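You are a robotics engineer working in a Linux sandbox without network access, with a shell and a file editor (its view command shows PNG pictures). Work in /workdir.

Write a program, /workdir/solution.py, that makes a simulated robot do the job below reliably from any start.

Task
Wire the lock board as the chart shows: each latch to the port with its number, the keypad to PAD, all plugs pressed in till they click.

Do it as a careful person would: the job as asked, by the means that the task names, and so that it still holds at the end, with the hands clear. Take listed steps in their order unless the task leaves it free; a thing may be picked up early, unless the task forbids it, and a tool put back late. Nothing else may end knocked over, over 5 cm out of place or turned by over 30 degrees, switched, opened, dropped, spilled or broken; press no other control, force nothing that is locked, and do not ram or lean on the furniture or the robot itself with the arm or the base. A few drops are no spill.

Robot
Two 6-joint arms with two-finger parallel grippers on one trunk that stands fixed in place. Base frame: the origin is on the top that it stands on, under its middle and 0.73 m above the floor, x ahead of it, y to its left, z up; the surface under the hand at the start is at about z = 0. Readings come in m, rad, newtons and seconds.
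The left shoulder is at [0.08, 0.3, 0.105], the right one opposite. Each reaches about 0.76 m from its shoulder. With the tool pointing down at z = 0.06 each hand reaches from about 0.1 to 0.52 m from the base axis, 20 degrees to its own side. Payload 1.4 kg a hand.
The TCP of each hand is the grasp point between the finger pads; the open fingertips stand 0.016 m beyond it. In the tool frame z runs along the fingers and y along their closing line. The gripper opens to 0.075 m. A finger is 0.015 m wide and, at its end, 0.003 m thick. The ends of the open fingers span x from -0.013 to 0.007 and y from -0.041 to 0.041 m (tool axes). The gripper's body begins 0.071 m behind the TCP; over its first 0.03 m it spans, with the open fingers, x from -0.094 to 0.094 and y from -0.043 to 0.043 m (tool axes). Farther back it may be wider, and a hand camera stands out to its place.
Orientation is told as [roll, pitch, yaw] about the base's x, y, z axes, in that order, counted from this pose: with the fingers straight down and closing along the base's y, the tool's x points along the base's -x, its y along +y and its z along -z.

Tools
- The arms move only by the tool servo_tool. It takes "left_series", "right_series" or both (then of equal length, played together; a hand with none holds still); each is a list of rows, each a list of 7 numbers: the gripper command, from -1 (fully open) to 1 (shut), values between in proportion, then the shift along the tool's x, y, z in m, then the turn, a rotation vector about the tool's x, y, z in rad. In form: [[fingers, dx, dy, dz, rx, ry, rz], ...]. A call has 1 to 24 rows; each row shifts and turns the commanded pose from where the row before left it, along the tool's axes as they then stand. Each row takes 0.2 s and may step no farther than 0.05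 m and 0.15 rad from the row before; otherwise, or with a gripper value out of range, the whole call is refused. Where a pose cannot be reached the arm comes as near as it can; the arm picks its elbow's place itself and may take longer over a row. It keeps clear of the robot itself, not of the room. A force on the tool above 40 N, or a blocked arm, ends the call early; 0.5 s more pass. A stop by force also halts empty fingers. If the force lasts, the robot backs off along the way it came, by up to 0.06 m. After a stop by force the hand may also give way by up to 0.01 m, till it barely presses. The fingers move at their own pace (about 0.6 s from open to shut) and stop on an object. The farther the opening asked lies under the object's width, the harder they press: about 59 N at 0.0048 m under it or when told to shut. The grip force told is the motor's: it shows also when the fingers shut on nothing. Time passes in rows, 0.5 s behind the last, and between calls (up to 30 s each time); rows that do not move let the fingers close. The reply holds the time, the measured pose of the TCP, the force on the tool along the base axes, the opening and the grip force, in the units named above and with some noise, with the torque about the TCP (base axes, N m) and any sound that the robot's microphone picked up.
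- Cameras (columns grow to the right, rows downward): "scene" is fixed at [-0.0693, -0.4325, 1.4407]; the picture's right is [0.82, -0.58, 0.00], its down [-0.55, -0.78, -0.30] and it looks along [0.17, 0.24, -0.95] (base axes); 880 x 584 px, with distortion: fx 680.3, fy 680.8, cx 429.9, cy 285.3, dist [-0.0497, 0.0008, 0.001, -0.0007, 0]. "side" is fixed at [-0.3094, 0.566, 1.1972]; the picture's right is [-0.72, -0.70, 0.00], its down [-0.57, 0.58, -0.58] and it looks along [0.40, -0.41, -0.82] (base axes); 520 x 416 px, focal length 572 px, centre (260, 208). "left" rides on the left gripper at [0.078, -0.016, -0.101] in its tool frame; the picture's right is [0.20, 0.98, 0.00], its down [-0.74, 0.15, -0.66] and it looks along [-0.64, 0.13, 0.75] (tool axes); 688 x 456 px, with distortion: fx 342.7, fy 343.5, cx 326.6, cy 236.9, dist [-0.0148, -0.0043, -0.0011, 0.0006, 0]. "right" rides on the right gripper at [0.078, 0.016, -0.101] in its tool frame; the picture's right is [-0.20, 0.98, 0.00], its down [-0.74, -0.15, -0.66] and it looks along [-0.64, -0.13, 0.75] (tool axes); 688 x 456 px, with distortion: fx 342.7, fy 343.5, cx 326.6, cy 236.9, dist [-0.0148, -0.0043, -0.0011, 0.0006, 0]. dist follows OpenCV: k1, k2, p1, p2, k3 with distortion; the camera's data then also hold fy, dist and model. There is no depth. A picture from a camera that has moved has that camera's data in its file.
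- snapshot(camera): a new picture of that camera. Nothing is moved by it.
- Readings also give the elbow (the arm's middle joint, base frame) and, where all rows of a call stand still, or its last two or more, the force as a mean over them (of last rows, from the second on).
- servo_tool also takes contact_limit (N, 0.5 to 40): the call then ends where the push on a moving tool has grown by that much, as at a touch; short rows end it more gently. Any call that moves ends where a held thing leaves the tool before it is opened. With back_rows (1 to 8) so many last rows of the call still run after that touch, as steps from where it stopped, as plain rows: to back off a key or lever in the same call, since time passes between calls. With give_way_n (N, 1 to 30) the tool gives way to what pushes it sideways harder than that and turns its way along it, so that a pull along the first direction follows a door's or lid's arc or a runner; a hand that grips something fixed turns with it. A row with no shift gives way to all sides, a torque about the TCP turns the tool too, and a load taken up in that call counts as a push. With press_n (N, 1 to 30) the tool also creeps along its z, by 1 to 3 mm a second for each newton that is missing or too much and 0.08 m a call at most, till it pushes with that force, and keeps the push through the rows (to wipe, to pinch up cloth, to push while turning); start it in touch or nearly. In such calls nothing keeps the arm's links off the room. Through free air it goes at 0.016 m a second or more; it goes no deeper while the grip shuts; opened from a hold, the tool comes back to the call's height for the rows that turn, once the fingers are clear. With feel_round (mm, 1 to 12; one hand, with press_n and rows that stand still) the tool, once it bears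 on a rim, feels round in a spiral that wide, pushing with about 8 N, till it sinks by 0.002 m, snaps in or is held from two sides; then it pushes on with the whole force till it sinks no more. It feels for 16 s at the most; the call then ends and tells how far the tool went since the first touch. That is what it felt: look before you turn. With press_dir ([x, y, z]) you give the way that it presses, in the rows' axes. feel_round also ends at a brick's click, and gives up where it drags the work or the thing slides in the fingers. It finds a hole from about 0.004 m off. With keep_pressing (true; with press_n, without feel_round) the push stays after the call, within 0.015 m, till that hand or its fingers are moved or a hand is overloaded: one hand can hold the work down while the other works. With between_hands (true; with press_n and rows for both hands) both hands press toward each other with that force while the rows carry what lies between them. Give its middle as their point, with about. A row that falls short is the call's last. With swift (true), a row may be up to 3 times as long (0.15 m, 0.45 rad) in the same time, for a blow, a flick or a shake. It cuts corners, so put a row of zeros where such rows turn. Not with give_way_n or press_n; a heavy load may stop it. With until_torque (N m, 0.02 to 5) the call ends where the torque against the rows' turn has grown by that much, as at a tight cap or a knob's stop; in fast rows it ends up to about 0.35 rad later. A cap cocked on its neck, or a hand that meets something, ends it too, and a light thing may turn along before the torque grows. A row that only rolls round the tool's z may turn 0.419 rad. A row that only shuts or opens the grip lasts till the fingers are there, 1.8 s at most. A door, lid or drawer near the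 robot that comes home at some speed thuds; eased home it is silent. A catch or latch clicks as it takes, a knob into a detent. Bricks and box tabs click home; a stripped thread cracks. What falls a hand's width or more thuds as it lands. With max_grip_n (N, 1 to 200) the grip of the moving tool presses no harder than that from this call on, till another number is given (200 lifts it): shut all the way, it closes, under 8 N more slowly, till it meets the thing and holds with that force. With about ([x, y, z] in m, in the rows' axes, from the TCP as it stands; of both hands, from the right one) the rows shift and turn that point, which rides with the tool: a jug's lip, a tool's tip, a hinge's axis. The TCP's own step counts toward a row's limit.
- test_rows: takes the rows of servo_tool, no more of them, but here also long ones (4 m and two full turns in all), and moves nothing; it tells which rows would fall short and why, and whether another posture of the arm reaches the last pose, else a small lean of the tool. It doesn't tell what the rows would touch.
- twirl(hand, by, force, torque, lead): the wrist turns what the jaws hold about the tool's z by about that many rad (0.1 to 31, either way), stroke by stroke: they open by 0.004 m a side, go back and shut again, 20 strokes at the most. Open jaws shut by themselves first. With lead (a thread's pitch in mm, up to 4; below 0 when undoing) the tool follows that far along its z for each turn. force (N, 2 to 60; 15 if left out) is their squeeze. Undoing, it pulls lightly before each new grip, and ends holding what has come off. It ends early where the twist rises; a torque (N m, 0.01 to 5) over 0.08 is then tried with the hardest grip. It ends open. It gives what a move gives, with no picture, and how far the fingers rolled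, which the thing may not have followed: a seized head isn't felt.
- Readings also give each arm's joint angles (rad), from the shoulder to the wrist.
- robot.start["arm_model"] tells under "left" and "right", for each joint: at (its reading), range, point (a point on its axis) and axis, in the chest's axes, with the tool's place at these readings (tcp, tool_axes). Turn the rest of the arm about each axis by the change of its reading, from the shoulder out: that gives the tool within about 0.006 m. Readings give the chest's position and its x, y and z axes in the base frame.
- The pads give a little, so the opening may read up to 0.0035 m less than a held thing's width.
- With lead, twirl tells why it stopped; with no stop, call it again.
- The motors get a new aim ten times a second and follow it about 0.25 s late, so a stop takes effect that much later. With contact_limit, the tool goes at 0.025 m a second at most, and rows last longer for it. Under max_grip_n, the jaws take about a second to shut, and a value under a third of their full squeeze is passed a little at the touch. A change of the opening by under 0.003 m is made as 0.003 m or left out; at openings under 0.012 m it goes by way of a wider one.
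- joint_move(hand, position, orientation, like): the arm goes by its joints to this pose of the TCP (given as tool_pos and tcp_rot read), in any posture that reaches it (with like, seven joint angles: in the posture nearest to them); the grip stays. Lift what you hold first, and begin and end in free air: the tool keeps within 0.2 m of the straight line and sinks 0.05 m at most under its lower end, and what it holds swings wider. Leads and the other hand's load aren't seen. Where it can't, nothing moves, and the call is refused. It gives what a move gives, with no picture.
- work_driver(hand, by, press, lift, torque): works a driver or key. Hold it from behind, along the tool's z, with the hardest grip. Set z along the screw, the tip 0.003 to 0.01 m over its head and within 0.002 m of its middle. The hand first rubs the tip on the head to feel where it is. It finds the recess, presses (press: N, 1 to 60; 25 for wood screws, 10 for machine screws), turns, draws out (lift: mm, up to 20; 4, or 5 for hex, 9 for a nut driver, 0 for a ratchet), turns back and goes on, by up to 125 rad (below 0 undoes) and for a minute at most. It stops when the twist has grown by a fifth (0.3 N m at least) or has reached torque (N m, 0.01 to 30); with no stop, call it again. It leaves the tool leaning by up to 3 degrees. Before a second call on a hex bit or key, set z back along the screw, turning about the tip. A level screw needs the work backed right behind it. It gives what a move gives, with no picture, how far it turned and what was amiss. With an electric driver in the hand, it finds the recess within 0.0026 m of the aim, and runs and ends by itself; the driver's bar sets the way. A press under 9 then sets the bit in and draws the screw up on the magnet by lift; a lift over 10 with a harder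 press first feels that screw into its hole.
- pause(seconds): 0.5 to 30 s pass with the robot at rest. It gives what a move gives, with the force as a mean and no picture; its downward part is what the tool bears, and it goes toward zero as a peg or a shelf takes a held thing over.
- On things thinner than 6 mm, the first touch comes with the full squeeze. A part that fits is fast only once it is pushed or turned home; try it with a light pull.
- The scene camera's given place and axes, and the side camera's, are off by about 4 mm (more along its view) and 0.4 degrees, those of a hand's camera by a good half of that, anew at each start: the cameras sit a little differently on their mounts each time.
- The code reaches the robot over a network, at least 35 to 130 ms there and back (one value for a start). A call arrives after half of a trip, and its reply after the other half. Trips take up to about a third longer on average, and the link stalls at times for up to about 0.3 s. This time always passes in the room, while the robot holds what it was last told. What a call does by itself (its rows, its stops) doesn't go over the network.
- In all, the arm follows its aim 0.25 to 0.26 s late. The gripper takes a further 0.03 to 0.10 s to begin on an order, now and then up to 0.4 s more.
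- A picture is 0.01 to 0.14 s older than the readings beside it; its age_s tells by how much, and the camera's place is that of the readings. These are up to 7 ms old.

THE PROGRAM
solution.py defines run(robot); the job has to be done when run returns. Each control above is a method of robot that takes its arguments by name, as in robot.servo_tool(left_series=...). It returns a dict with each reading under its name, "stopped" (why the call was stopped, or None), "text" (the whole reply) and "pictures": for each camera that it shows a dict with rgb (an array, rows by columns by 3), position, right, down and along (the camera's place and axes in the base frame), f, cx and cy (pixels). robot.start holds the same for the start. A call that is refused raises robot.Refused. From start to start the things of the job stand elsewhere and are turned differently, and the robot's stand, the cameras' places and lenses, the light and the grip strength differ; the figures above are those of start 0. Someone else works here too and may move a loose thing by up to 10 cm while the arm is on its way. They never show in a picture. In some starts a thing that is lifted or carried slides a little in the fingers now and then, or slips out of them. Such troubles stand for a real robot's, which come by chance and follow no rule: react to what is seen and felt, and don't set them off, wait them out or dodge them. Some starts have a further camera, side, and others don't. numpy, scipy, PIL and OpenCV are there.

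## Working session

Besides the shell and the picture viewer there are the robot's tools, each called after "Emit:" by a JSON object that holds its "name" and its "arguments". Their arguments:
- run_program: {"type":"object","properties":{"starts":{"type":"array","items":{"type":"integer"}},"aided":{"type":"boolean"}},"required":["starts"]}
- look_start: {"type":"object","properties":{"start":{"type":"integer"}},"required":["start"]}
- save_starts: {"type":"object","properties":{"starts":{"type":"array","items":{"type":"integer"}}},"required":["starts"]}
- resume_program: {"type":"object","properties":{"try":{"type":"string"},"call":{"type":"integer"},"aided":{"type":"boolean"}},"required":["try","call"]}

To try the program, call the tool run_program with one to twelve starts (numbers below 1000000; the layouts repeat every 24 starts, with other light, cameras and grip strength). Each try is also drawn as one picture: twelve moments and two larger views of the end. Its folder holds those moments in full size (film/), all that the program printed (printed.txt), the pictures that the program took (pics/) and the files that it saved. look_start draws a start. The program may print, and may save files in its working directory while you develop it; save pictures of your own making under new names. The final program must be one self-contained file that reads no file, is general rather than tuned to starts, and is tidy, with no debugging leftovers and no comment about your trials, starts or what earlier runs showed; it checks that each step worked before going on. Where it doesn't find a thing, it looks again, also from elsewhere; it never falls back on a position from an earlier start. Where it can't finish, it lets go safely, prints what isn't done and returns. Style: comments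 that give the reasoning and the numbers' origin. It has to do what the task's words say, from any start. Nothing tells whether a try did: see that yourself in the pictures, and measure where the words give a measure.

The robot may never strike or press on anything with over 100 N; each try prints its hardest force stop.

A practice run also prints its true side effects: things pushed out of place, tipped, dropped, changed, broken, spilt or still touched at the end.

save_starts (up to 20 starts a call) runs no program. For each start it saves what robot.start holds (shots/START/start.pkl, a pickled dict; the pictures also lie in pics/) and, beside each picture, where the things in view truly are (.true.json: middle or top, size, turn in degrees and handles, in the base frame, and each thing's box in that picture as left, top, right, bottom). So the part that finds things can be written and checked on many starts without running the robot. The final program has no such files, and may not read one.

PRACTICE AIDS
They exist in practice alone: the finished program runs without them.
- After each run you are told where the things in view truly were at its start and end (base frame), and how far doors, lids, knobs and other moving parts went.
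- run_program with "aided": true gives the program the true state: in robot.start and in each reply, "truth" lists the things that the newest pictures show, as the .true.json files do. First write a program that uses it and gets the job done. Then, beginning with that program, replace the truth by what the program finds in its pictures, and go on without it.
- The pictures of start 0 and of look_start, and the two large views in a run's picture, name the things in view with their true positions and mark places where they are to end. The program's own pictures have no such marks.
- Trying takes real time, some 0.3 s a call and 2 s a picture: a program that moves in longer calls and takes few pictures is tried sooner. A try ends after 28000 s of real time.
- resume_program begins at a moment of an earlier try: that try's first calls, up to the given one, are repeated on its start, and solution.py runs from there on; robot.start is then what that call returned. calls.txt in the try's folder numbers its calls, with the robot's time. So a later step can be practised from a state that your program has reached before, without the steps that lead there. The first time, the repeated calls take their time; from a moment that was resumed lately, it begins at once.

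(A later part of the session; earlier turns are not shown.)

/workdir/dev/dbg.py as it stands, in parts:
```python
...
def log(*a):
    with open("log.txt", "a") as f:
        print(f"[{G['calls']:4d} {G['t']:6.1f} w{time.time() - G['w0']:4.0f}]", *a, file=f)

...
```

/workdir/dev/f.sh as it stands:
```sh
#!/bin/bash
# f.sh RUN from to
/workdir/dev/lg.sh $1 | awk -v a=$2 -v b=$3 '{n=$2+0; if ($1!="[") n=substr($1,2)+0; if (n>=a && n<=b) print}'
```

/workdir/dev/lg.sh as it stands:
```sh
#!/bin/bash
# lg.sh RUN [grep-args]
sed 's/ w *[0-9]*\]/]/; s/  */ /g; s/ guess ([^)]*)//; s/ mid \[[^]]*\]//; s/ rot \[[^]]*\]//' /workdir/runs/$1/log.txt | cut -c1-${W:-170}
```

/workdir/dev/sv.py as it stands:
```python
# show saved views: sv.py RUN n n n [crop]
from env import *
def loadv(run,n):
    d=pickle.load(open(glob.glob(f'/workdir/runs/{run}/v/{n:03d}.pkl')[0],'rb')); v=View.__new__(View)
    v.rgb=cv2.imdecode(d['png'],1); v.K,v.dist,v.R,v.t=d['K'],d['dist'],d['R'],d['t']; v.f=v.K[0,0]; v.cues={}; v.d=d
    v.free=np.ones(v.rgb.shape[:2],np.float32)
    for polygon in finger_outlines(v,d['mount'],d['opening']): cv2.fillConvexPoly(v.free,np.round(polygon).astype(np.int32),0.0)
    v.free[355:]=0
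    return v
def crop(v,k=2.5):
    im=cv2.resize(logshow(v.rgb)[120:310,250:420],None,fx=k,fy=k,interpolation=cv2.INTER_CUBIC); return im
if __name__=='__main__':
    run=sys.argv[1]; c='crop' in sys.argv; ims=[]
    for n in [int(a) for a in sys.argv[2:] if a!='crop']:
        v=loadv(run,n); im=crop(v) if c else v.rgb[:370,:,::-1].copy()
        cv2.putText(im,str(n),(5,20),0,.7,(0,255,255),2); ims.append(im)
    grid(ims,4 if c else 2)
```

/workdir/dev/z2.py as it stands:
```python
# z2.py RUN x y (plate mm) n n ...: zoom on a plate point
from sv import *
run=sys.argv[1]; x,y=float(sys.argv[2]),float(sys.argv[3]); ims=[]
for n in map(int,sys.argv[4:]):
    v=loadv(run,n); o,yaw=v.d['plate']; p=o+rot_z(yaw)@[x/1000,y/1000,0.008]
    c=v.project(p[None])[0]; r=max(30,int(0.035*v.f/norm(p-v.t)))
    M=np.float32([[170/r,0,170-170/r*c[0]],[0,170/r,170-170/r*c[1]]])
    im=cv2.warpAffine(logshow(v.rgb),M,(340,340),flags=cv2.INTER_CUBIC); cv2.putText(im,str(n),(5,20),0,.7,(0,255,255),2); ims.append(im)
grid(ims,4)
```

View /workdir/dev/t.png

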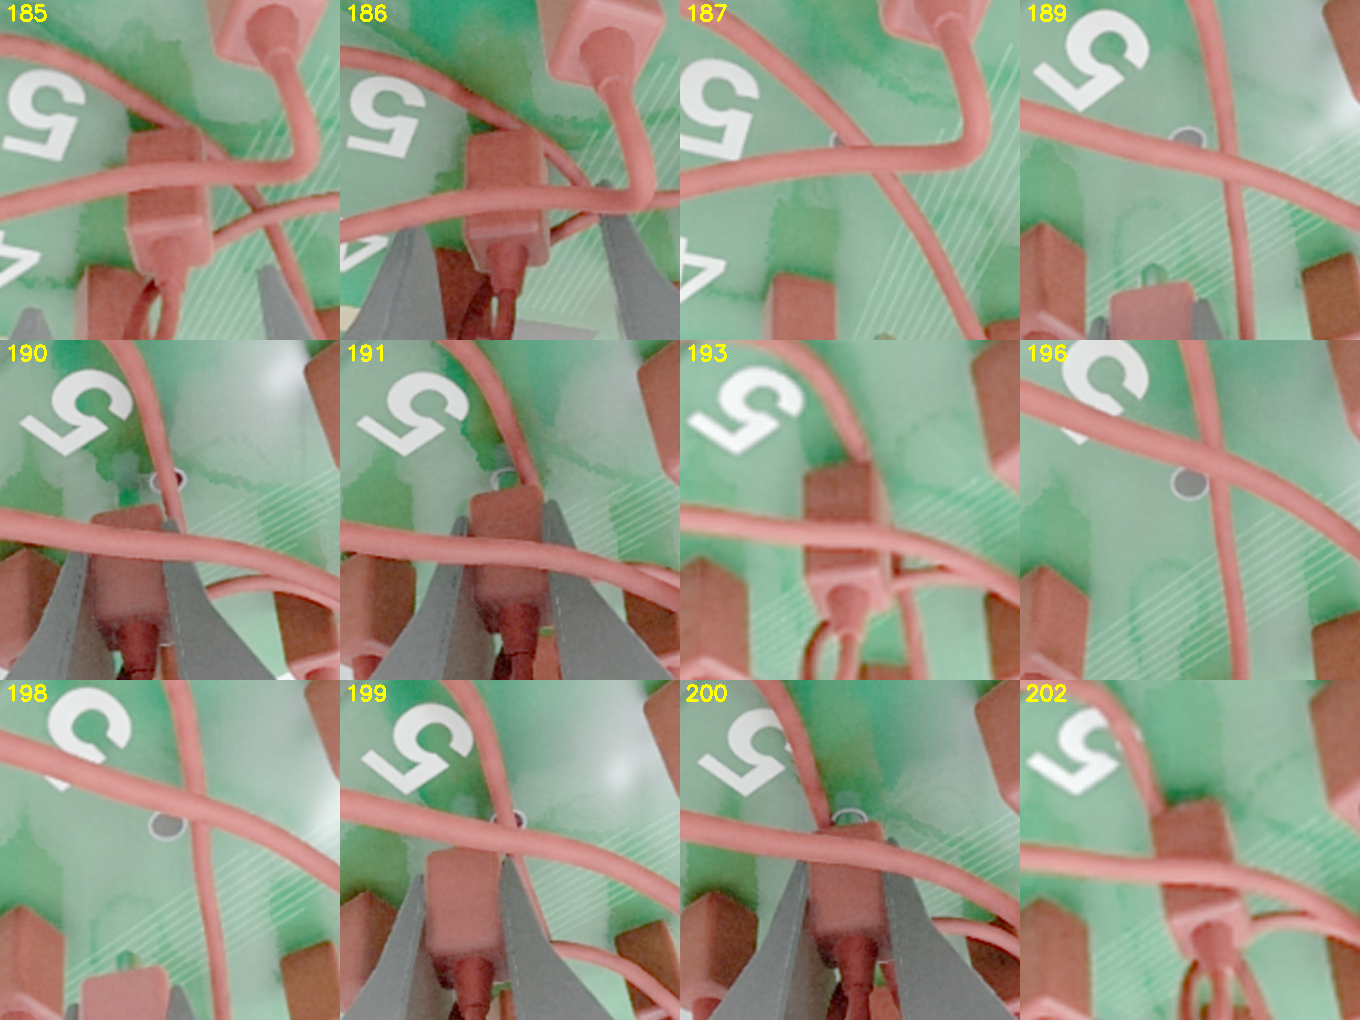

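```bash
cd /workdir; grep -n -B4 -A3 "^WIRING" src/*.py bak/src_044/*.py bak/src_039/*.py; for b in 039 041 044 050 052; do echo "## $b"; for d in runs/${b}_start*; do r=$(basename $d); echo "$r $(grep -h RAISED $d/log.txt | grep -v '{}' | sed 's/.*RAISED//; s/np.float64//g' | tr '\n' ' ' | cut -c1-200) pops=$(grep -c 'heard pop' $d/log.txt) rec=$(grep -c RECOVER $d/log.txt) lay=$(grep -c LAYOUT $d/log.txt) noclick=$(grep -h 'does not click' $d/log.txt | sed 's/.*into //' | tr '\n' ',')"; done; done
```

```text
src/20_plate.py-141-SOCKETS = {"keypad": KEYPAD, "PAD": PAD, **{f"latch {n}": LATCH[n] for n in LATCH},
src/20_plate.py-142-           **{f"port {n}": PORT[n] for n in PORT}}
src/20_plate.py-143-# The blue lead may lie on the red ones, so it goes first. Leads 2 and 5 have the least cord to
src/20_plate.py-144-# spare, so each goes first on its side, while there is nothing in its way to catch on.
src/20_plate.py:145:WIRING = [("blue", "keypad", "PAD")] + [("red", f"latch {n}", f"port {n}") for n in (2, 4, 6, 5, 3, 1)]
src/20_plate.py-146-OTHER_END = {a: b for _, *ends in WIRING for a, b in (ends, ends[::-1])}
src/20_plate.py-147-# Boxes as centre x, y and half sizes.
src/20_plate.py-148-PLATE_BOX = (-48, 0, 155, 225)
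--
bak/src_044/20_plate.py-141-SOCKETS = {"keypad": KEYPAD, "PAD": PAD, **{f"latch {n}": LATCH[n] for n in LATCH},
bak/src_044/20_plate.py-142-           **{f"port {n}": PORT[n] for n in PORT}}
bak/src_044/20_plate.py-143-# The blue lead may lie on the red ones, so it goes first. Far latches go before near ones,
bak/src_044/20_plate.py-144-# whose cords would arch in the hand's way.
bak/src_044/20_plate.py:145:WIRING = [("blue", "keypad", "PAD")] + [("red", f"latch {n}", f"port {n}") for n in (2, 4, 6, 1, 3, 5)]
bak/src_044/20_plate.py-146-OTHER_END = {a: b for _, *ends in WIRING for a, b in (ends, ends[::-1])}
bak/src_044/20_plate.py-147-# Boxes as centre x, y and half sizes.
bak/src_044/20_plate.py-148-PLATE_BOX = (-48, 0, 155, 225)
--
bak/src_039/20_plate.py-139-SOCKETS = {"keypad": KEYPAD, "PAD": PAD, **{f"latch {n}": LATCH[n] for n in LATCH},
bak/src_039/20_plate.py-140-           **{f"port {n}": PORT[n] for n in PORT}}
bak/src_039/20_plate.py-141-# The blue lead may lie on the red ones, so it goes first. Far latches go before near ones,
bak/src_039/20_plate.py-142-# whose cords would arch in the hand's way.
bak/src_039/20_plate.py:143:WIRING = [("blue", "keypad", "PAD")] + [("red", f"latch {n}", f"port {n}") for n in (2, 4, 6, 1, 3, 5)]
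bak/src_039/20_plate.py-144-# Boxes as centre x, y and half sizes.
bak/src_039/20_plate.py-145-PLATE_BOX = (-48, 0, 155, 225)
bak/src_039/20_plate.py-146-BOARD_BOX = (-9, 0, 95, 70)
## 039
039_start49  pops=4 rec=11 lay=4 noclick=
039_start50  pops=2 rec=1 lay=2 noclick=
039_start51  pops=2 rec=13 lay=1 noclick=PAD,PAD,port 5,
039_start52  pops=2 rec=9 lay=2 noclick=PAD,PAD,port 5,
039_start54  pops=6 rec=12 lay=7 noclick=PAD,
039_start55  pops=3 rec=2 lay=3 noclick=
039_start56  pops=1 rec=1 lay=1 noclick=
039_start59  pops=0 rec=1 lay=0 noclick=
039_start60  pops=2 rec=1 lay=2 noclick=PAD,
039_start64  pops=1 rec=3 lay=1 noclick=
039_start66  pops=1 rec=1 lay=1 noclick=PAD,
039_start68  pops=1 rec=6 lay=1 noclick=
## 041
041_start27  {'keypad': (1.6), 'port 1': (1.0)}  pops=3 rec=4 lay=3 noclick=
041_start28  {'port 1': (2.8)}  pops=2 rec=1 lay=2 noclick=
041_start33  pops=2 rec=4 lay=2 noclick=
041_start37  {'keypad': (1.2)}  {'port 6': (2.4)}  {'port 6': (1.3)}  pops=3 rec=2 lay=1 noclick=
041_start39  {'port 1': (1.0)}  {'port 4': (1.1)}  {'port 4': (1.9)}  {'port 1': (1.1)}  pops=1 rec=1 lay=1 noclick=
041_start41  {'latch 3': (1.7)}  pops=2 rec=3 lay=1 noclick=
041_start43  pops=1 rec=2 lay=1 noclick=latch 4,
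041_start44  {'port 3': (2.2)}  {'port 3': (1.0)}  pops=0 rec=5 lay=0 noclick=
041_start45  pops=3 rec=1 lay=3 noclick=port 4,
041_start46  {'port 3': (1.1)}  {'port 3': (1.2)}  pops=3 rec=8 lay=3 noclick=port 5,
041_start47  pops=1 rec=4 lay=1 noclick=
041_start48  {'latch 4': (1.3), 'latch 5': (3.8)}  pops=2 rec=1 lay=2 noclick=
## 044
044_start100  pops=1 rec=0 lay=0 noclick=
044_start105  pops=10 rec=17 lay=10 noclick=latch 1,
044_start106  {'port 1': (1.6), 'port 5': (2.4)}  {'port 5': (2.3)}  pops=1 rec=2 lay=0 noclick=
044_start108  {'keypad': (1.4)}  {'keypad': (1.3)}  {'keypad': (1.8)}  {'keypad': (1.6)}  pops=6 rec=2 lay=4 noclick=port 5,
044_start109  {'latch 5': (2.0)}  pops=1 rec=0 lay=1 noclick=
044_start110  {'latch 3': (1.7)}  pops=8 rec=12 lay=5 noclick=keypad,port 5,
044_start111  {'port 5': (2.0)}  pops=0 rec=1 lay=0 noclick=
044_start113  {'keypad': (4.0), 'latch 2': (1.3), 'latch 5': (2.9)}  {'latch 5': (2.3)}  {'latch 3': (2.0)}  {'latch 3': (1.9)}  {'latch 3': (1.7)}  pops=9 rec=10 lay=5 noclick=keypad,latch 5,
044_start115  {'port 6': (2.3)}  pops=1 rec=2 lay=0 noclick=
044_start117  pops=12 rec=16 lay=14 noclick=latch 3,latch 5,latch 5,
044_start119  {'port 6': (1.9)}  pops=2 rec=3 lay=2 noclick=
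044_start99  pops=0 rec=1 lay=0 noclick=
## 050
050_start105  pops=0 rec=0 lay=0 noclick=
050_start110  pops=0 rec=0 lay=0 noclick=
050_start113  {'port 6': (1.2), 'port 5': (2.0)}  {'keypad': (4.2)}  {'keypad': (4.0), 'port 3': (1.3)}  pops=7 rec=11 lay=5 noclick=port 5,
050_start117  pops=1 rec=0 lay=0 noclick=
050_start2003  {'port 5': (2.3)}  pops=1 rec=0 lay=1 noclick=
050_start2028  pops=1 rec=2 lay=1 noclick=
050_start2029  pops=1 rec=20 lay=1 noclick=keypad,
050_start2039  {'port 2': (1.8), 'port 3': (2.7)}  {'port 3': (1.9)}  {'latch 1': (1.5), 'port 3': (2.1)}  {'port 1': (1.9), 'port 3': (2.5)}  {'port 1': (2.3), 'port 3': (2.5)}  pops=4 rec=5 lay=2 noclick=port 3,port 3,
050_start2040  pops=1 rec=2 lay=1 noclick=
050_start2045  {'port 1': (1.5)}  {'port 1': (2.5)}  pops=4 rec=4 lay=2 noclick=port 1,
050_start2047  {'port 2': (1.3), 'port 4': (1.6)}  {'port 4': (1.9)}  {'port 4': (2.4)}  {'port 4': (2.8)}  pops=2 rec=1 lay=1 noclick=
050_start2098  pops=0 rec=0 lay=0 noclick=
## 052
052_start120  {'port 5': (2.4)}  {'port 5': (3.0)}  {'port 5': (2.2)}  {'port 5': (2.3)}  pops=2 rec=0 lay=0 noclick=
052_start121  {'port 4': (1.2), 'port 5': (1.8)}  {'port 4': (2.3), 'port 5': (2.4)}  {'port 4': (2.0), 'port 5': (1.3)}  {'port 5': (2.2)}  pops=3 rec=1 lay=0 noclick=port 5,
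052_start122  pops=0 rec=1 lay=0 noclick=
052_start123  {'port 3': (2.1)}  {'port 3': (2.7)}  pops=2 rec=2 lay=0 noclick=PAD,
052_start124  pops=1 rec=1 lay=1 noclick=
052_start125  pops=0 rec=20 lay=0 noclick=
052_start126  pops=4 rec=3 lay=4 noclick=port 5,
052_start127  pops=7 rec=2 lay=6 noclick=latch 2,
052_start128  {'keypad': (1.8)}  {'keypad': (3.8)}  {'port 5': (1.3)}  pops=2 rec=5 lay=1 noclick=
052_start129  pops=0 rec=1 lay=0 noclick=
052_start130  {'keypad': (1.9)}  {'keypad': (1.3), 'latch 5': (1.4)}  pops=1 rec=6 lay=1 noclick=
052_start131  pops=3 rec=21 lay=3 noclick=port 1,
```

```bash
cd /workdir; W=170 dev/lg.sh 052_start123 | grep "CONNECT\|RECOVER\|!! .*stopped s\|pop\|RAISED\|rise port 2\|SWEEP" | head -80
```

```text
[ 3 6.1] === CONNECT blue keypad PAD
[ 56 105.5] SWEEP?
[ 68 121.5] SWEEP?
[ 78 135.9] === CONNECT blue PAD keypad
[ 127 205.7] SWEEP?
[ 141 224.5] SWEEP?
[ 153 242.5] RECOVER <run_path>.Setback: the plug does not click into PAD
[ 160 252.9] === CONNECT blue PAD keypad
[ 208 317.4] === CONNECT red latch 2 port 2
[ 250 403.1] === CONNECT red port 2 latch 2
[ 291 461.3] === CONNECT red latch 4 port 4
[ 332 548.0] === CONNECT red port 4 latch 4
[ 371 605.2] === CONNECT red latch 6 port 6
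[ 373 614.9] RECOVER <run_path>.Setback: the plug is no longer where it was
[ 376 618.4] === CONNECT red latch 6 port 6
[ 421 715.0] === CONNECT red port 6 latch 6
[ 471 785.1] !! servo_tool heard pop stopped None
[ 492 817.3] === CONNECT inspect
[ 494 820.4] rise port 2: -0.03 w0.0 []
[ 498 825.5] rise port 2: 0.10 w0.0 []
[ 500 829.3] RAISED {}
[ 500 829.3] === CONNECT red latch 5 port 5
[ 556 921.7] === CONNECT red port 5 latch 5
[ 600 980.9] === CONNECT red latch 3 port 3
[ 638 1053.5] === CONNECT red port 3 latch 3
[ 683 1116.0] === CONNECT red latch 1 port 1
[ 724 1190.3] === CONNECT red port 1 latch 1
[ 781 1266.4] === CONNECT inspect
[ 785 1271.7] rise port 2: 3.53 w0.0 []
[ 787 1274.7] rise port 2: 1.88 w0.0 []
[ 789 1276.8] RAISED {'port 3': np.float64(2.1)}
[ 789 1276.8] === CONNECT press port 3
[ 805 1299.3] === CONNECT inspect
[ 807 1300.9] rise port 2: 4.87 w0.0 []
[ 815 1311.2] rise port 2: 1.10 w0.0 []
[ 817 1313.3] RAISED {'port 3': np.float64(2.7)}
[ 817 1313.3] === CONNECT press port 3
[ 828 1331.2] !! servo_tool heard pop stopped None
[ 832 1334.0] SWEEP?
[ 842 1347.6] === CONNECT inspect
[ 844 1349.7] rise port 2: 4.50 w0.0 []
[ 850 1358.2] rise port 2: 1.01 w0.0 []
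[ 852 1360.3] RAISED {}
```

```bash
cd /workdir; grep -n "def rise_of" -A48 src/30_plug.py; W=170 dev/f.sh 052_start123 455 500 | cut -c1-150; grep -h "rise" runs/052_start*/log.txt runs/050_start*/log.txt | awk '{for(i=1;i<=NF;i++) if ($i ~ /^w[0-9]+\.[0-9]$/) print substr($i,2)}' | python3 -c "
import sys,numpy as np
w=np.array([float(x) for x in sys.stdin]); print(len(w), np.histogram(w,[0,0.05,0.15,0.3,0.5,1,2,4,8,100]))"
```

```text
230:def rise_of(view, plug):
231-    """How far a seated plug seems raised, and the weight of that sight (1 / mm2); None if it isn't seen.
232-
233-    It is not seen if its colour fails to fill its place, or if it stands as high as before its click, 6 mm.
234-    """
235-    def pose_of(x):
236-        # Its cord leans it by up to 3 degrees about the end of its nose, which could pass for a rise.
237-        lean = rot([x[2], x[3], 0])
238-        return lean @ plug.axes @ rot_z(x[0]), plug.place + x[1] * UP + 0.02 * (lean[:, 2] - UP)
239-
240-    x, quality = fit_plug(view, plug.kind, pose_of, np.zeros(4), [0.3, 0.012, 0.05, 0.05])
241-    core = np.array([CORNERS * SHAPE[plug.kind].half * [a, a, b] for a in (0.1, 0.5) for b in (0.2, 0.6)])
242-    filled = view.sample(view.colour(plug.kind), placed(core, plug.pose)).mean()
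243-    # A cord of the other colour may cross it; then its outline has to make up for that.
244-    if not (filled > -0.2 and x[1] < 0.0042 if quality > 0.45 else filled > 0.55):
245-        return None
246-    # A full outline is placed to 0.25 pixels. With its rounded top, a plug at home seems 0.35 mm low.
247-    pixels_per_mm = norm(np.diff(view.project([plug.place, plug.place + 0.001 * UP]), axis=0))
248-    return x[1] + 0.00035, (quality * pixels_per_mm / 0.25) ** 2 * (quality > 0.3)
249-
250-
251-def mate_of(plug, others):
252-    """The other plug of an untouched lead, if it is among these: level, parallel, and 48 mm beside it."""
253-    for other in others:
254-        between = other.place - plug.place
255-        if (plug.flat and other.flat and plug.nose @ other.nose > 0.97 and abs(norm(between) - 0.048) < 0.006
256-                and abs(between @ plug.nose) < 0.007):
257-            return other
258-    return None
259-
260-
261-def plug_at(view, kind, place, ground):
262-    """The plug that best explains the coloured patch round the line of sight to `place`."""
263-    shifts = np.array([[a, b] for a in (-1, 0, 1) for b in (-1, 0, 1)]) @ view.R[:, :2].T * 0.003
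264-    best = None
265-    for axes in (FLAT, ATTITUDES):
266-        score = cover(view, kind, np.repeat(axes, 9, 0), place + np.tile(shifts, (len(axes), 1))).reshape(-1, 9)
267-        left = score.max(1)
268-        for _ in range(1 if axes is FLAT else 4):
269-            k = left.argmax()
270-            plug = refine_plug(view, kind, (axes[k], place + shifts[score[k].argmax()]), axes is FLAT, ground)
271-            # Lying flat is by far the likeliest, so another attitude must fit clearly better.
272-            if best is None or plug.quality > best.quality + 0.05 * best.flat:
273-                best = plug
274-            left[axes[:, :, 2] @ axes[k, :, 2] > 0.93] = -np.inf
275-        if best.quality > 0.82:
276-            break
277-    return either_side(view, best)
278-
[ 455 769.1] bear [0. 4.7 0. ] aim [-25. -63.7 13.4] got [-24.4 -62.5 11.3] F [ 0.4 -3.2 -4.1]
[ 457 770.1] v126 left [-31.6 -81.2 46.5] f-90 t22 r2 marks 15 d[-0. 0.4 -0.6] 
[ 457 770.1] held (x-1.2 y-0.2 z10.0 a-69) q0.63 span 15.0 tip [-32.4 -68. 21.7] 
[ 460 773.6] settled off [ 0.8 -0.2 0.4]
[ 461 775.0] bear [0. 4.3 0. ] aim [-25. -61.2 15.3] got [-28.8 -60.2 11.1] F [-2.8 -2.2 -4.8]
[ 463 776.0] v127 left [-37.1 -78.1 43.4] f-90 t19 r4 marks 14 d[ 0.2 0.2 -0.4] 
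[ 463 776.0] held (x0.3 y-0.2 z10.6 a-62) q0.76 span 15.0 tip [-38.5 -66.7 17.5] 
[ 465 778.6] settled off [ 0.4 -0.8 0.5]
[ 466 780.0] bear [0. 4. 0.] aim [-25. -61.9 14. ] got [-28.6 -63.2 8.1] F [ 4.7 -1.4 -5.5]
[ 468 781.0] v128 left [-37.5 -78.7 40.8] f-90 t16 r4 marks 15 d[-0.1 0.4 -0.8] 
[ 468 781.0] held (x1.3 y-0.2 z13.7 a-46) q0.73 span 15.0 tip [-39.6 -72.4 9.2] 
[ 470 783.7] settled off [-0.5 -0.7 -0.9]
[ 471 785.1] !! servo_tool heard pop stopped None
[ 471 785.1] bear [0. 4.4 0. ] aim [-25. -63. 12.3] got [-28.2 -61.3 9.8] F [ 0.5 -1.6 -2.9]
[ 473 786.1] v129 left [-27.1 -71.3 60.5] f-89 t9 r1 marks 17 d[-0.6 1.5 0.7] 
[ 473 786.1] held (x5.3 y-0.4 z12.9 a-28) q0.58 span 15.0 tip [-27.2 -71.4 27.8] 
[ 473 786.1] held (x5.6 y-0.5 z12.3 a-28) q0.62 span 15.0 tip [-27.1 -71.6 28.4] 
[ 474 788.2] settled off [1.8 0.1 0.7]
[ 475 789.7] bear [0. 3.9 0. ] aim [-25. -63.2 11.4] got [-26.6 -60.3 9.8] F [-4.9 0.8 -2.2]
[ 477 790.7] v130 left [-27.1 -66.9 57.6] f-89 t-1 r2 marks 14 d[-0.2 -0.4 0.3] 
[ 477 790.7] held (x9.0 y-0.4 z12.0 a-9) q0.55 span 15.0 tip [-27.9 -71.8 23.8] 
[ 477 790.7] held (x9.1 y-0.4 z12.0 a-9) q0.54 span 15.0 tip [-27.9 -71.8 23.9] 
[ 478 792.6] INSERT port 6 (x9.0 y-0.4 z12.0 a-9) facing 60
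[ 481 801.0] v131 left [-53.3 -36.1 79.9] f60 t9 r0 marks 6 d[-0.9 -0.9 -0.3] 
[ 481 801.0] held (x8.9 y-0.6 z12.5 a-10) q0.92 span 14.8 tip [-48.4 -26.4 47.1] 
[ 482 804.2] land [-49.8 -24.6 17.7] F [ 0.4 -2.5 10.1]
[ 483 804.2] v132 left [-54.7 -34.8 51.3] f60 t9 r0 marks 5 d[ 0. -0.7 0.8] TIP [-49.7 -25.4 18.5]
[ 483 804.2] held (x8.8 y-0.6 z12.7 a-10) q0.80 span 14.8 tip [-49.8 -25.6 18.2] 
[ 483 804.2] GAUGED (x8.7 y-0.5 z12.9 a-10) tip [-49.8 -25.7 18. ]
[ 484 807.5] land [-41.2 -26.3 17.6] F [-0.6 -1.6 7.6]
[ 485 807.5] v133 left [-46.2 -35.9 50.5] f60 t10 r0 marks 5 d[-0.1 0.1 -0.3] TIP [-41.3 -26.2 17.3]
[ 486 810.5] land [-42. -28.2 16. ] F [ 1.4 -0.7 6.9]
[ 487 810.5] v134 left [-47.2 -37.8 49. ] f60 t10 r0 marks 5 d[-0.1 0.2 -0.1] TIP [-42. -28. 15.9]
[ 488 812.6] !! servo_tool heard snap stopped None
[ 488 812.6] bear [ -0. -0. -18.] aim [-42. -28. 9.] got [-43.9 -28. 6.4] F [-4.8 -1.9 16.9]
[ 492 817.3] === CONNECT inspect
[ 494 820.4] v135 left [-150.8 -36.2 147.4] f120 t-15 r0 marks 24 d[-0.3 -1.8 0.2] 
[ 494 820.4] rise keypad: 0.28 w6.1 []
[ 494 820.4] rise PAD: -1.05 w8.8 []
[ 494 820.4] rise latch 2: -0.63 w7.8 []
[ 494 820.4] rise port 2: -0.03 w0.0 []
[ 494 820.4] rise latch 4: -0.43 w2.9 []
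[ 494 820.4] rise port 4: 0.07 w7.9 []
[ 494 820.4] rise latch 6: -0.06 w10.5 []
[ 494 820.4] rise port 6: -0.02 w8.6 []
[ 496 822.6] v136 left [-38.7 48.4 146. ] f151 t-16 r-0 marks 15 d[ 0. -0.9 1.3] 
[ 496 822.6] rise PAD: 1.13 w9.7 []
[ 496 822.6] rise latch 2: -0.15 w10.5 []
[ 496 822.6] rise latch 4: -0.29 w9.5 []
[ 496 822.6] rise port 4: -0.42 w7.0 []
[ 496 822.6] rise latch 6: -0.30 w22.2 []
[ 496 822.6] rise port 6: 0.35 w6.5 []
[ 498 825.5] v137 left [-41.1 4.3 145. ] f-150 t-14 r1 marks 15 d[-0.5 1. 0.5] 
[ 498 825.5] rise PAD: 0.33 w5.8 []
[ 498 825.5] rise latch 2: -0.96 w13.5 []
[ 498 825.5] rise port 2: 0.10 w0.0 []
[ 498 825.5] rise port 4: 0.70 w5.2 []
[ 498 825.5] rise port 6: 0.10 w11.2 []
[ 500 829.3] v138 left [ -6.6 43.2 154.5] f-60 t15 r1 marks 23 d[-1.5 -0.5 1.3] 
[ 500 829.3] rise keypad: 0.38 w6.7 []
[ 500 829.3] rise PAD: -2.66 w3.0 []
[ 500 829.3] rise port 4: -9.22 w0.8 []
[ 500 829.3] rise latch 6: -0.73 w20.8 []
[ 500 829.3] rise port 6: -0.15 w2.4 []
[ 500 829.3] RAISED {}
[ 500 829.3] === CONNECT red latch 5 port 5
1928 (array([ 27,   0,   0,   0,   4,  30, 224, 727, 916]), array([0.0e+00, 5.0e-02, 1.5e-01, 3.0e-01, 5.0e-01, 1.0e+00, 2.0e+00,
       4.0e+00, 8.0e+00, 1.0e+02]))
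```

```bash
cd /workdir; cat > dev/insp.py <<'EOF'
import glob,re,sys
for d in sorted(glob.glob('/workdir/runs/04[14]_start*')+glob.glob('/workdir/runs/05[02]_start*')):
    cur={}; 
    for l in open(d+'/log.txt'):
        if 'CONNECT inspect' in l: cur={}
        m=re.search(r'rise ([\w ]+): (\S+) w(\S+)',l)
        if m: cur.setdefault(m[1],[]).append((float(m[2]),float(m[3])))
        if 'RAISED' in l:
            for k,v in cur.items():
                if sum(w for _,w in v)<4: print(d[-13:],l[:6],k,v)
EOF
python3 dev/insp.py; cd dev; python3 z2.py 052_start123 0 28 135 136 137 138
```

```text
s/041_start39 [ 783  port 2 [(-0.73, 0.0), (0.48, 1.8), (-0.77, 0.0), (-0.08, 0.0), (-2.94, 0.0)]
/050_start117 [ 419  port 2 [(6.29, 0.0), (7.46, 0.0), (2.92, 0.0), (5.58, 0.0), (1.9, 0.0)]
/050_start117 [ 711  port 2 [(-2.31, 0.0)]
/052_start123 [ 500  port 2 [(-0.03, 0.0), (0.1, 0.0)]
/052_start123 [ 789  port 2 [(3.53, 0.0), (1.88, 0.0)]
/052_start123 [ 817  port 2 [(4.87, 0.0), (1.1, 0.0)]
/052_start123 [ 852  port 2 [(4.5, 0.0), (1.01, 0.0)]
```

View /workdir/dev/t.png

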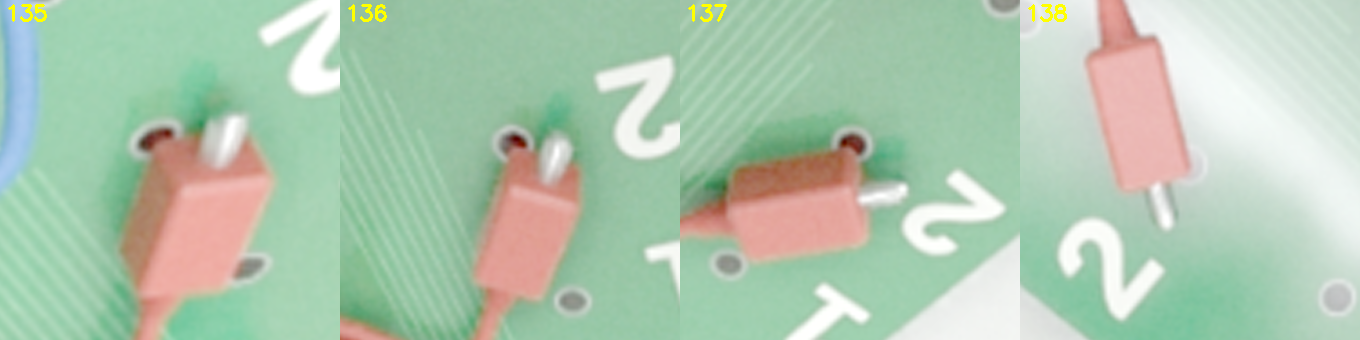

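```bash
cd /workdir; W=190 dev/lg.sh 052_start131 | grep "CONNECT\|RECOVER\|!! .*stopped s\|pop\|LAYING\|LAYOUT\|END\|RAISED\|best of" | cut -c1-170 | awk '!/best of/ || last!~/best of/ {print} {last=$0}' | sed -n '1,200p' | tail -120
```

```text
[ 195 347.9] === CONNECT red latch 4 port 4
[ 195 347.9] best of 4: 7.7 r[-112.8 -276.4 6.3] hd87 tl90 y0.0 q0.88 right [-113.4 -283.2 14.7] f87 t25 r2
[ 204 364.8] LAYING [ -60. -270. 2.]
[ 241 434.9] === CONNECT red port 4 latch 4
[ 246 443.3] END r[ -40.1 -281.3 5.6] hd-161 tl90 y0.0 q0.96
[ 246 443.3] best of 1: 9.6 r[ -40.1 -281.3 5.6] hd-161 tl90 y0.0 q0.96 right [ -36.6 -279.9 13.8] f-161 t5 r-2
[ 294 506.9] === CONNECT red latch 6 port 6
[ 294 506.9] best of 2: 8.1 r[-207. -276.6 8. ] hd107 tl90 y0.0 q0.93 right [-205.6 -281.4 15.5] f107 t15 r1
[ 303 521.4] LAYING [-140. -270. 2.]
[ 339 582.4] !! servo_tool heard snap stopped stopped in row 6 (right hand): the force on the tool passed its limit at 40 N (the readings are from after the stop); the co
[ 344 588.1] === CONNECT red port 6 latch 6
[ 348 595.7] END r[-187.4 -275.1 7.7] hd-174 tl90 y0.0 q0.73
[ 348 595.7] best of 1: 10.3 r[-187.4 -275.1 7.7] hd-174 tl90 y0.0 q0.73 right [-182.5 -274.6 15.2] f-174 t15 r0
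[ 388 651.2] === CONNECT red latch 5 port 5
[ 397 671.6] best of 6: 7.4 r[-81.2 300.8 9.3] hd-106 tl89 y0.0 q0.92 left [-79.8 305.4 16.9] f-106 t14 r0
[ 407 699.0] LAYING [-220. 150. 2.]
[ 442 778.8] === CONNECT red port 5 latch 5
[ 449 797.3] END r[-200.1 158.9 12. ] hd160 tl91 y0.0 q0.85
[ 449 797.3] best of 1: 8.3 r[-200.1 158.9 12. ] hd160 tl91 y0.0 q0.85 right [-195.5 157.1 19.5] f160 t16 r1
[ 474 834.7] !! servo_tool heard None stopped stopped in row 4 (right hand): the held thing left the tool; the commanded pose is now the measured one
[ 475 835.5] RECOVER <run_path>.Setback: the right arm was stopped: stopped in row 4 (right hand): the held thing left the tool; the commanded pose is now the measured on
[ 478 839.2] === CONNECT red port 5 latch 5
[ 482 846.6] END r[-110.5 259.2 8.7] hd-163 tl89 y0.0 q0.85
[ 482 846.6] best of 1: 10.3 r[-110.5 259.2 8.7] hd-163 tl89 y0.0 q0.85 left [-105.8 260.6 16.3] f-163 t14 r-0
[ 493 865.4] RECOVER <run_path>.Setback: the fingers hold no plug by its body
[ 496 869.6] === CONNECT red port 5 latch 5
[ 500 874.5] END r[-107.3 259.4 11.1] hd-165 tl83 y0.9 q0.94
[ 500 874.5] best of 1: 18.5 r[-107.3 259.4 11.1] hd-165 tl83 y0.9 q0.94 right [-103.5 256.3 18.7] f-161 t-3 r29
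[ 500 874.5] LAYOUT latch 5
[ 500 874.5] best of 1: 1.5 r[-98. 150. 31.] hd0 tl0 y0.0 q1.00 left [-101.6 151. 39.9] f165 t-15 r0
[ 500 874.5] LAYING [-60. 270. 2.]
[ 514 920.7] !! servo_tool heard pop stopped None
[ 531 950.1] === CONNECT red port 5 latch 5
[ 531 950.1] best of 0: inf
[ 531 950.1] LAYOUT latch 5
[ 531 950.1] best of 1: 1.5 r[-98. 150. 31.] hd0 tl0 y0.0 q1.00 left [-101.7 150. 39.9] f180 t-15 r0
[ 531 950.1] LAYING [-60. 270. 2.]
[ 543 986.2] !! servo_tool heard pop stopped None
[ 559 1011.9] === CONNECT red port 5 latch 5
[ 563 1020.2] END r[-80. 265.6 6.9] hd-12 tl90 y0.0 q0.79
[ 563 1020.2] best of 1: 10.8 r[-80. 265.6 6.9] hd-12 tl90 y0.0 q0.79 right [-87. 267. 14.7] f-12 t35 r-1
[ 602 1079.6] === CONNECT red latch 3 port 3
[ 604 1081.9] best of 4: 8.6 r[ 11.4 304.3 8.8] hd-120 tl90 y0.0 q0.96 left [ 13.9 308.5 16.3] f-120 t15 r0
[ 617 1104.8] LAYING [-60. 290. 2.]
[ 664 1185.5] === CONNECT red port 3 latch 3
[ 669 1195.1] END r[-78. 330.4 8.1] hd74 tl90 y0.0 q0.93
[ 669 1195.1] best of 1: 9.7 r[-78. 330.4 8.1] hd74 tl90 y0.0 q0.93 left [-79.6 325.7 15.5] f74 t15 r2
[ 737 1278.1] === CONNECT red latch 1 port 1
[ 737 1278.1] best of 2: 5.9 r[-206.1 284.1 14.1] hd-104 tl60 y0.1 q0.84 left [-205.3 288.3 22.8] f-106 t35 r-3
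[ 749 1295.5] LAYING [ 20. 270. 2.]
[ 778 1348.4] === CONNECT red port 1 latch 1
[ 783 1358.1] END r[ -7.9 303.2 8.8] hd153 tl90 y0.0 q0.91
[ 783 1358.1] best of 1: 11.1 r[ -7.9 303.2 8.8] hd153 tl90 y0.0 q0.91 left [ -4.5 301.7 17. ] f153 t5 r-1
[ 826 1407.7] RECOVER <run_path>.Setback: something holds the left hand back
[ 833 1417.0] === CONNECT red port 1 latch 1
[ 837 1424.7] END r[ 34.8 258.2 10. ] hd145 tl84 y1.0 q0.82
[ 837 1424.7] best of 1: 10.8 r[ 34.8 258.2 10. ] hd145 tl84 y1.0 q0.82 left [ 36.2 255.3 18.5] f147 t-1 r11
[ 935 1552.4] RECOVER <run_path>.Setback: the plug does not click into port 1
[ 942 1561.7] === CONNECT red port 1 latch 1
[ 946 1569.3] END r[ 38.3 213.6 18.4] hd105 tl46 y0.2 q0.93
[ 946 1569.3] best of 1: 8.4 r[ 38.3 213.6 18.4] hd105 tl46 y0.2 q0.93 right [ 39. 209.7 27.2] f117 t31 r7
[ 956 1595.9] RECOVER <run_path>.Setback: the plug is no longer where it was
[ 957 1597.5] === CONNECT red port 1 latch 1
[ 957 1597.5] best of 0: inf
[ 957 1597.5] LAYOUT latch 1
[ 957 1597.5] best of 1: 2.1 r[ 62. 150. 31.] hd0 tl0 y0.0 q1.00 right [ 56.8 148.6 39.1] f-165 t-25 r0
[ 957 1597.5] LAYING [ 20. 270. 2.]
[ 969 1632.3] !! servo_tool heard pop stopped None
[ 971 1633.3] RECOVER <run_path>.Setback: the plug can't be pushed in as it is held
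[ 976 1639.7] === CONNECT red latch 1 port 1
[ 979 1646.7] best of 1: 13.9 r[-26.5 265.8 14.2] hd-26 tl114 y0.6 q0.66 right [-33.9 265. 19.3] f-14 t32 r-26
[ 985 1654.3] RECOVER <run_path>.Setback: the plug is no longer where it was
[ 988 1658.3] === CONNECT red latch 1 port 1
[ 988 1658.3] best of 0: inf
[1011 1698.2] !! servo_tool heard None stopped stopped in row 1 (right hand): the held thing left the tool; the commanded pose is now the measured one
[1012 1699.0] RECOVER <run_path>.Setback: the right arm was stopped: stopped in row 1 (right hand): the held thing left the tool; the commanded pose is now the measured o
[1015 1702.8] === CONNECT red latch 1 port 1
[1017 1705.0] best of 2: 26.4 r[-29.4 286. 12.5] hd-19 tl106 y0.9 q0.66 left [-40.6 291.2 19.5] f159 t-41 r-6
[1034 1742.4] RECOVER <run_path>.Setback: the plug is no longer where it was
[1037 1746.2] === CONNECT red latch 1 port 1
[1037 1746.2] best of 0: inf
[1059 1792.3] RECOVER <run_path>.Setback: the plug is no longer where it was
[1062 1796.1] === CONNECT red latch 1 port 1
[1064 1797.2] best of 1: 33.9 r[-28.2 288.6 14.4] hd-17 tl118 y0.5 q0.65 right [-36.9 286.9 20.8] f-5 t35 r-21
[1091 1852.2] LAYING [ 40. 330. 2.]
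[1111 1890.7] !! servo_tool heard None stopped stopped in row 4 (right hand): the held thing left the tool; the commanded pose is now the measured one
[1112 1891.6] RECOVER <run_path>.Setback: the right arm was stopped: stopped in row 4 (right hand): the held thing left the tool; the commanded pose is now the measured o
[1115 1895.3] === CONNECT red latch 1 port 1
[1117 1896.7] best of 2: 11.4 r[-62.4 252. 12.1] hd-132 tl91 y0.6 q0.84 left [-62.7 259.9 19.6] f-131 t16 r-36
[1140 1927.4] RECOVER <run_path>.Setback: the plug keeps moving
[1143 1931.1] === CONNECT red latch 1 port 1
[1145 1934.3] best of 2: 16.8 r[-64.3 254.6 9.2] hd-132 tl92 y0.6 q0.83 left [-61.8 262.2 16.1] f-110 t41 r-1
[1166 1959.3] LAYING [ 40. 330. 2.]
[1222 2035.5] RECOVER <run_path>.Setback: the plug sits badly in the fingers
[1229 2046.6] === CONNECT red latch 1 port 1
[1231 2049.1] best of 2: 10.7 r[ -1.1 242.7 4.4] hd34 tl90 y0.0 q0.89 left [ -5.4 239.5 13.9] f47 t13 r6
[1253 2076.8] RECOVER <run_path>.Setback: the plug keeps moving
[1256 2080.8] === CONNECT red latch 1 port 1
[1258 2082.4] best of 1: 15.1 r[ 36.8 262.6 10.1] hd39 tl94 y1.0 q0.87 left [ 30.7 260.5 18.9] f38 t19 r14
[1279 2104.9] RECOVER <run_path>.Setback: the plug keeps moving
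[1282 2108.4] === CONNECT red latch 1 port 1
[1284 2110.5] best of 2: 14.8 r[ 16.3 276.9 8.2] hd59 tl90 y0.0 q0.95 left [ 13.7 272.7 15.7] f59 t15 r-0
[1304 2131.0] RECOVER <run_path>.Setback: the plug keeps moving
[1307 2134.5] === CONNECT red latch 1 port 1
[1309 2136.6] best of 2: 15.5 r[-66. 314.6 8.2] hd-34 tl89 y0.0 q0.82 left [-73.9 319.9 14.4] f146 t-34 r1
[1313 2147.4] RECOVER <run_path>.Setback: the plug is no longer where it was
[1316 2151.4] === CONNECT red latch 1 port 1
[1316 2151.4] best of 1: 21.3 r[ 14.5 279.5 8.5] hd64 tl90 y0.0 q0.95 left [ 12.5 275. 15.9] f64 t15 r-1
[1350 2203.2] RECOVER <run_path>.Setback: the plug keeps moving
[1353 2207.0] === CONNECT red latch 1 port 1
[1355 2208.3] best of 3: 13.7 r[-51.1 40.7 32.4] hd116 tl60 y0.5 q0.64 right [-54.3 37.9 40.3] f153 t-29 r27
[1358 2219.2] RECOVER <run_path>.Setback: the plug is no longer where it was
[1361 2223.2] === CONNECT red latch 1 port 1
[1361 2223.2] best of 2: 28.0 r[-66.5 313.5 7.4] hd-26 tl90 y1.0 q0.79 left [-74.3 317.3 15. ] f154 t-25 r-0
[1386 2272.7] LAYING [ 40. 330. 2.]
[1408 2323.6] RECOVER <run_path>.Setback: the plug has turned in the fingers
[1413 2332.5] === CONNECT red latch 1 port 1
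[1415 2337.1] best of 2: 14.1 r[ 81.5 340.3 9.3] hd-18 tl90 y0.0 q0.93 left [ 72.4 343.1 15.5] f162 t-35 r1
[1438 2365.8] RECOVER (last) <run_path>.Setback: the plug keeps moving
[1438 2365.8] END seated ['keypad', 'PAD', 'latch 2', 'port 2', 'latch 4', 'port 4', 'latch 6', 'port 6', 'latch 5', 'port 5', 'latch 3', 'port 3']
```

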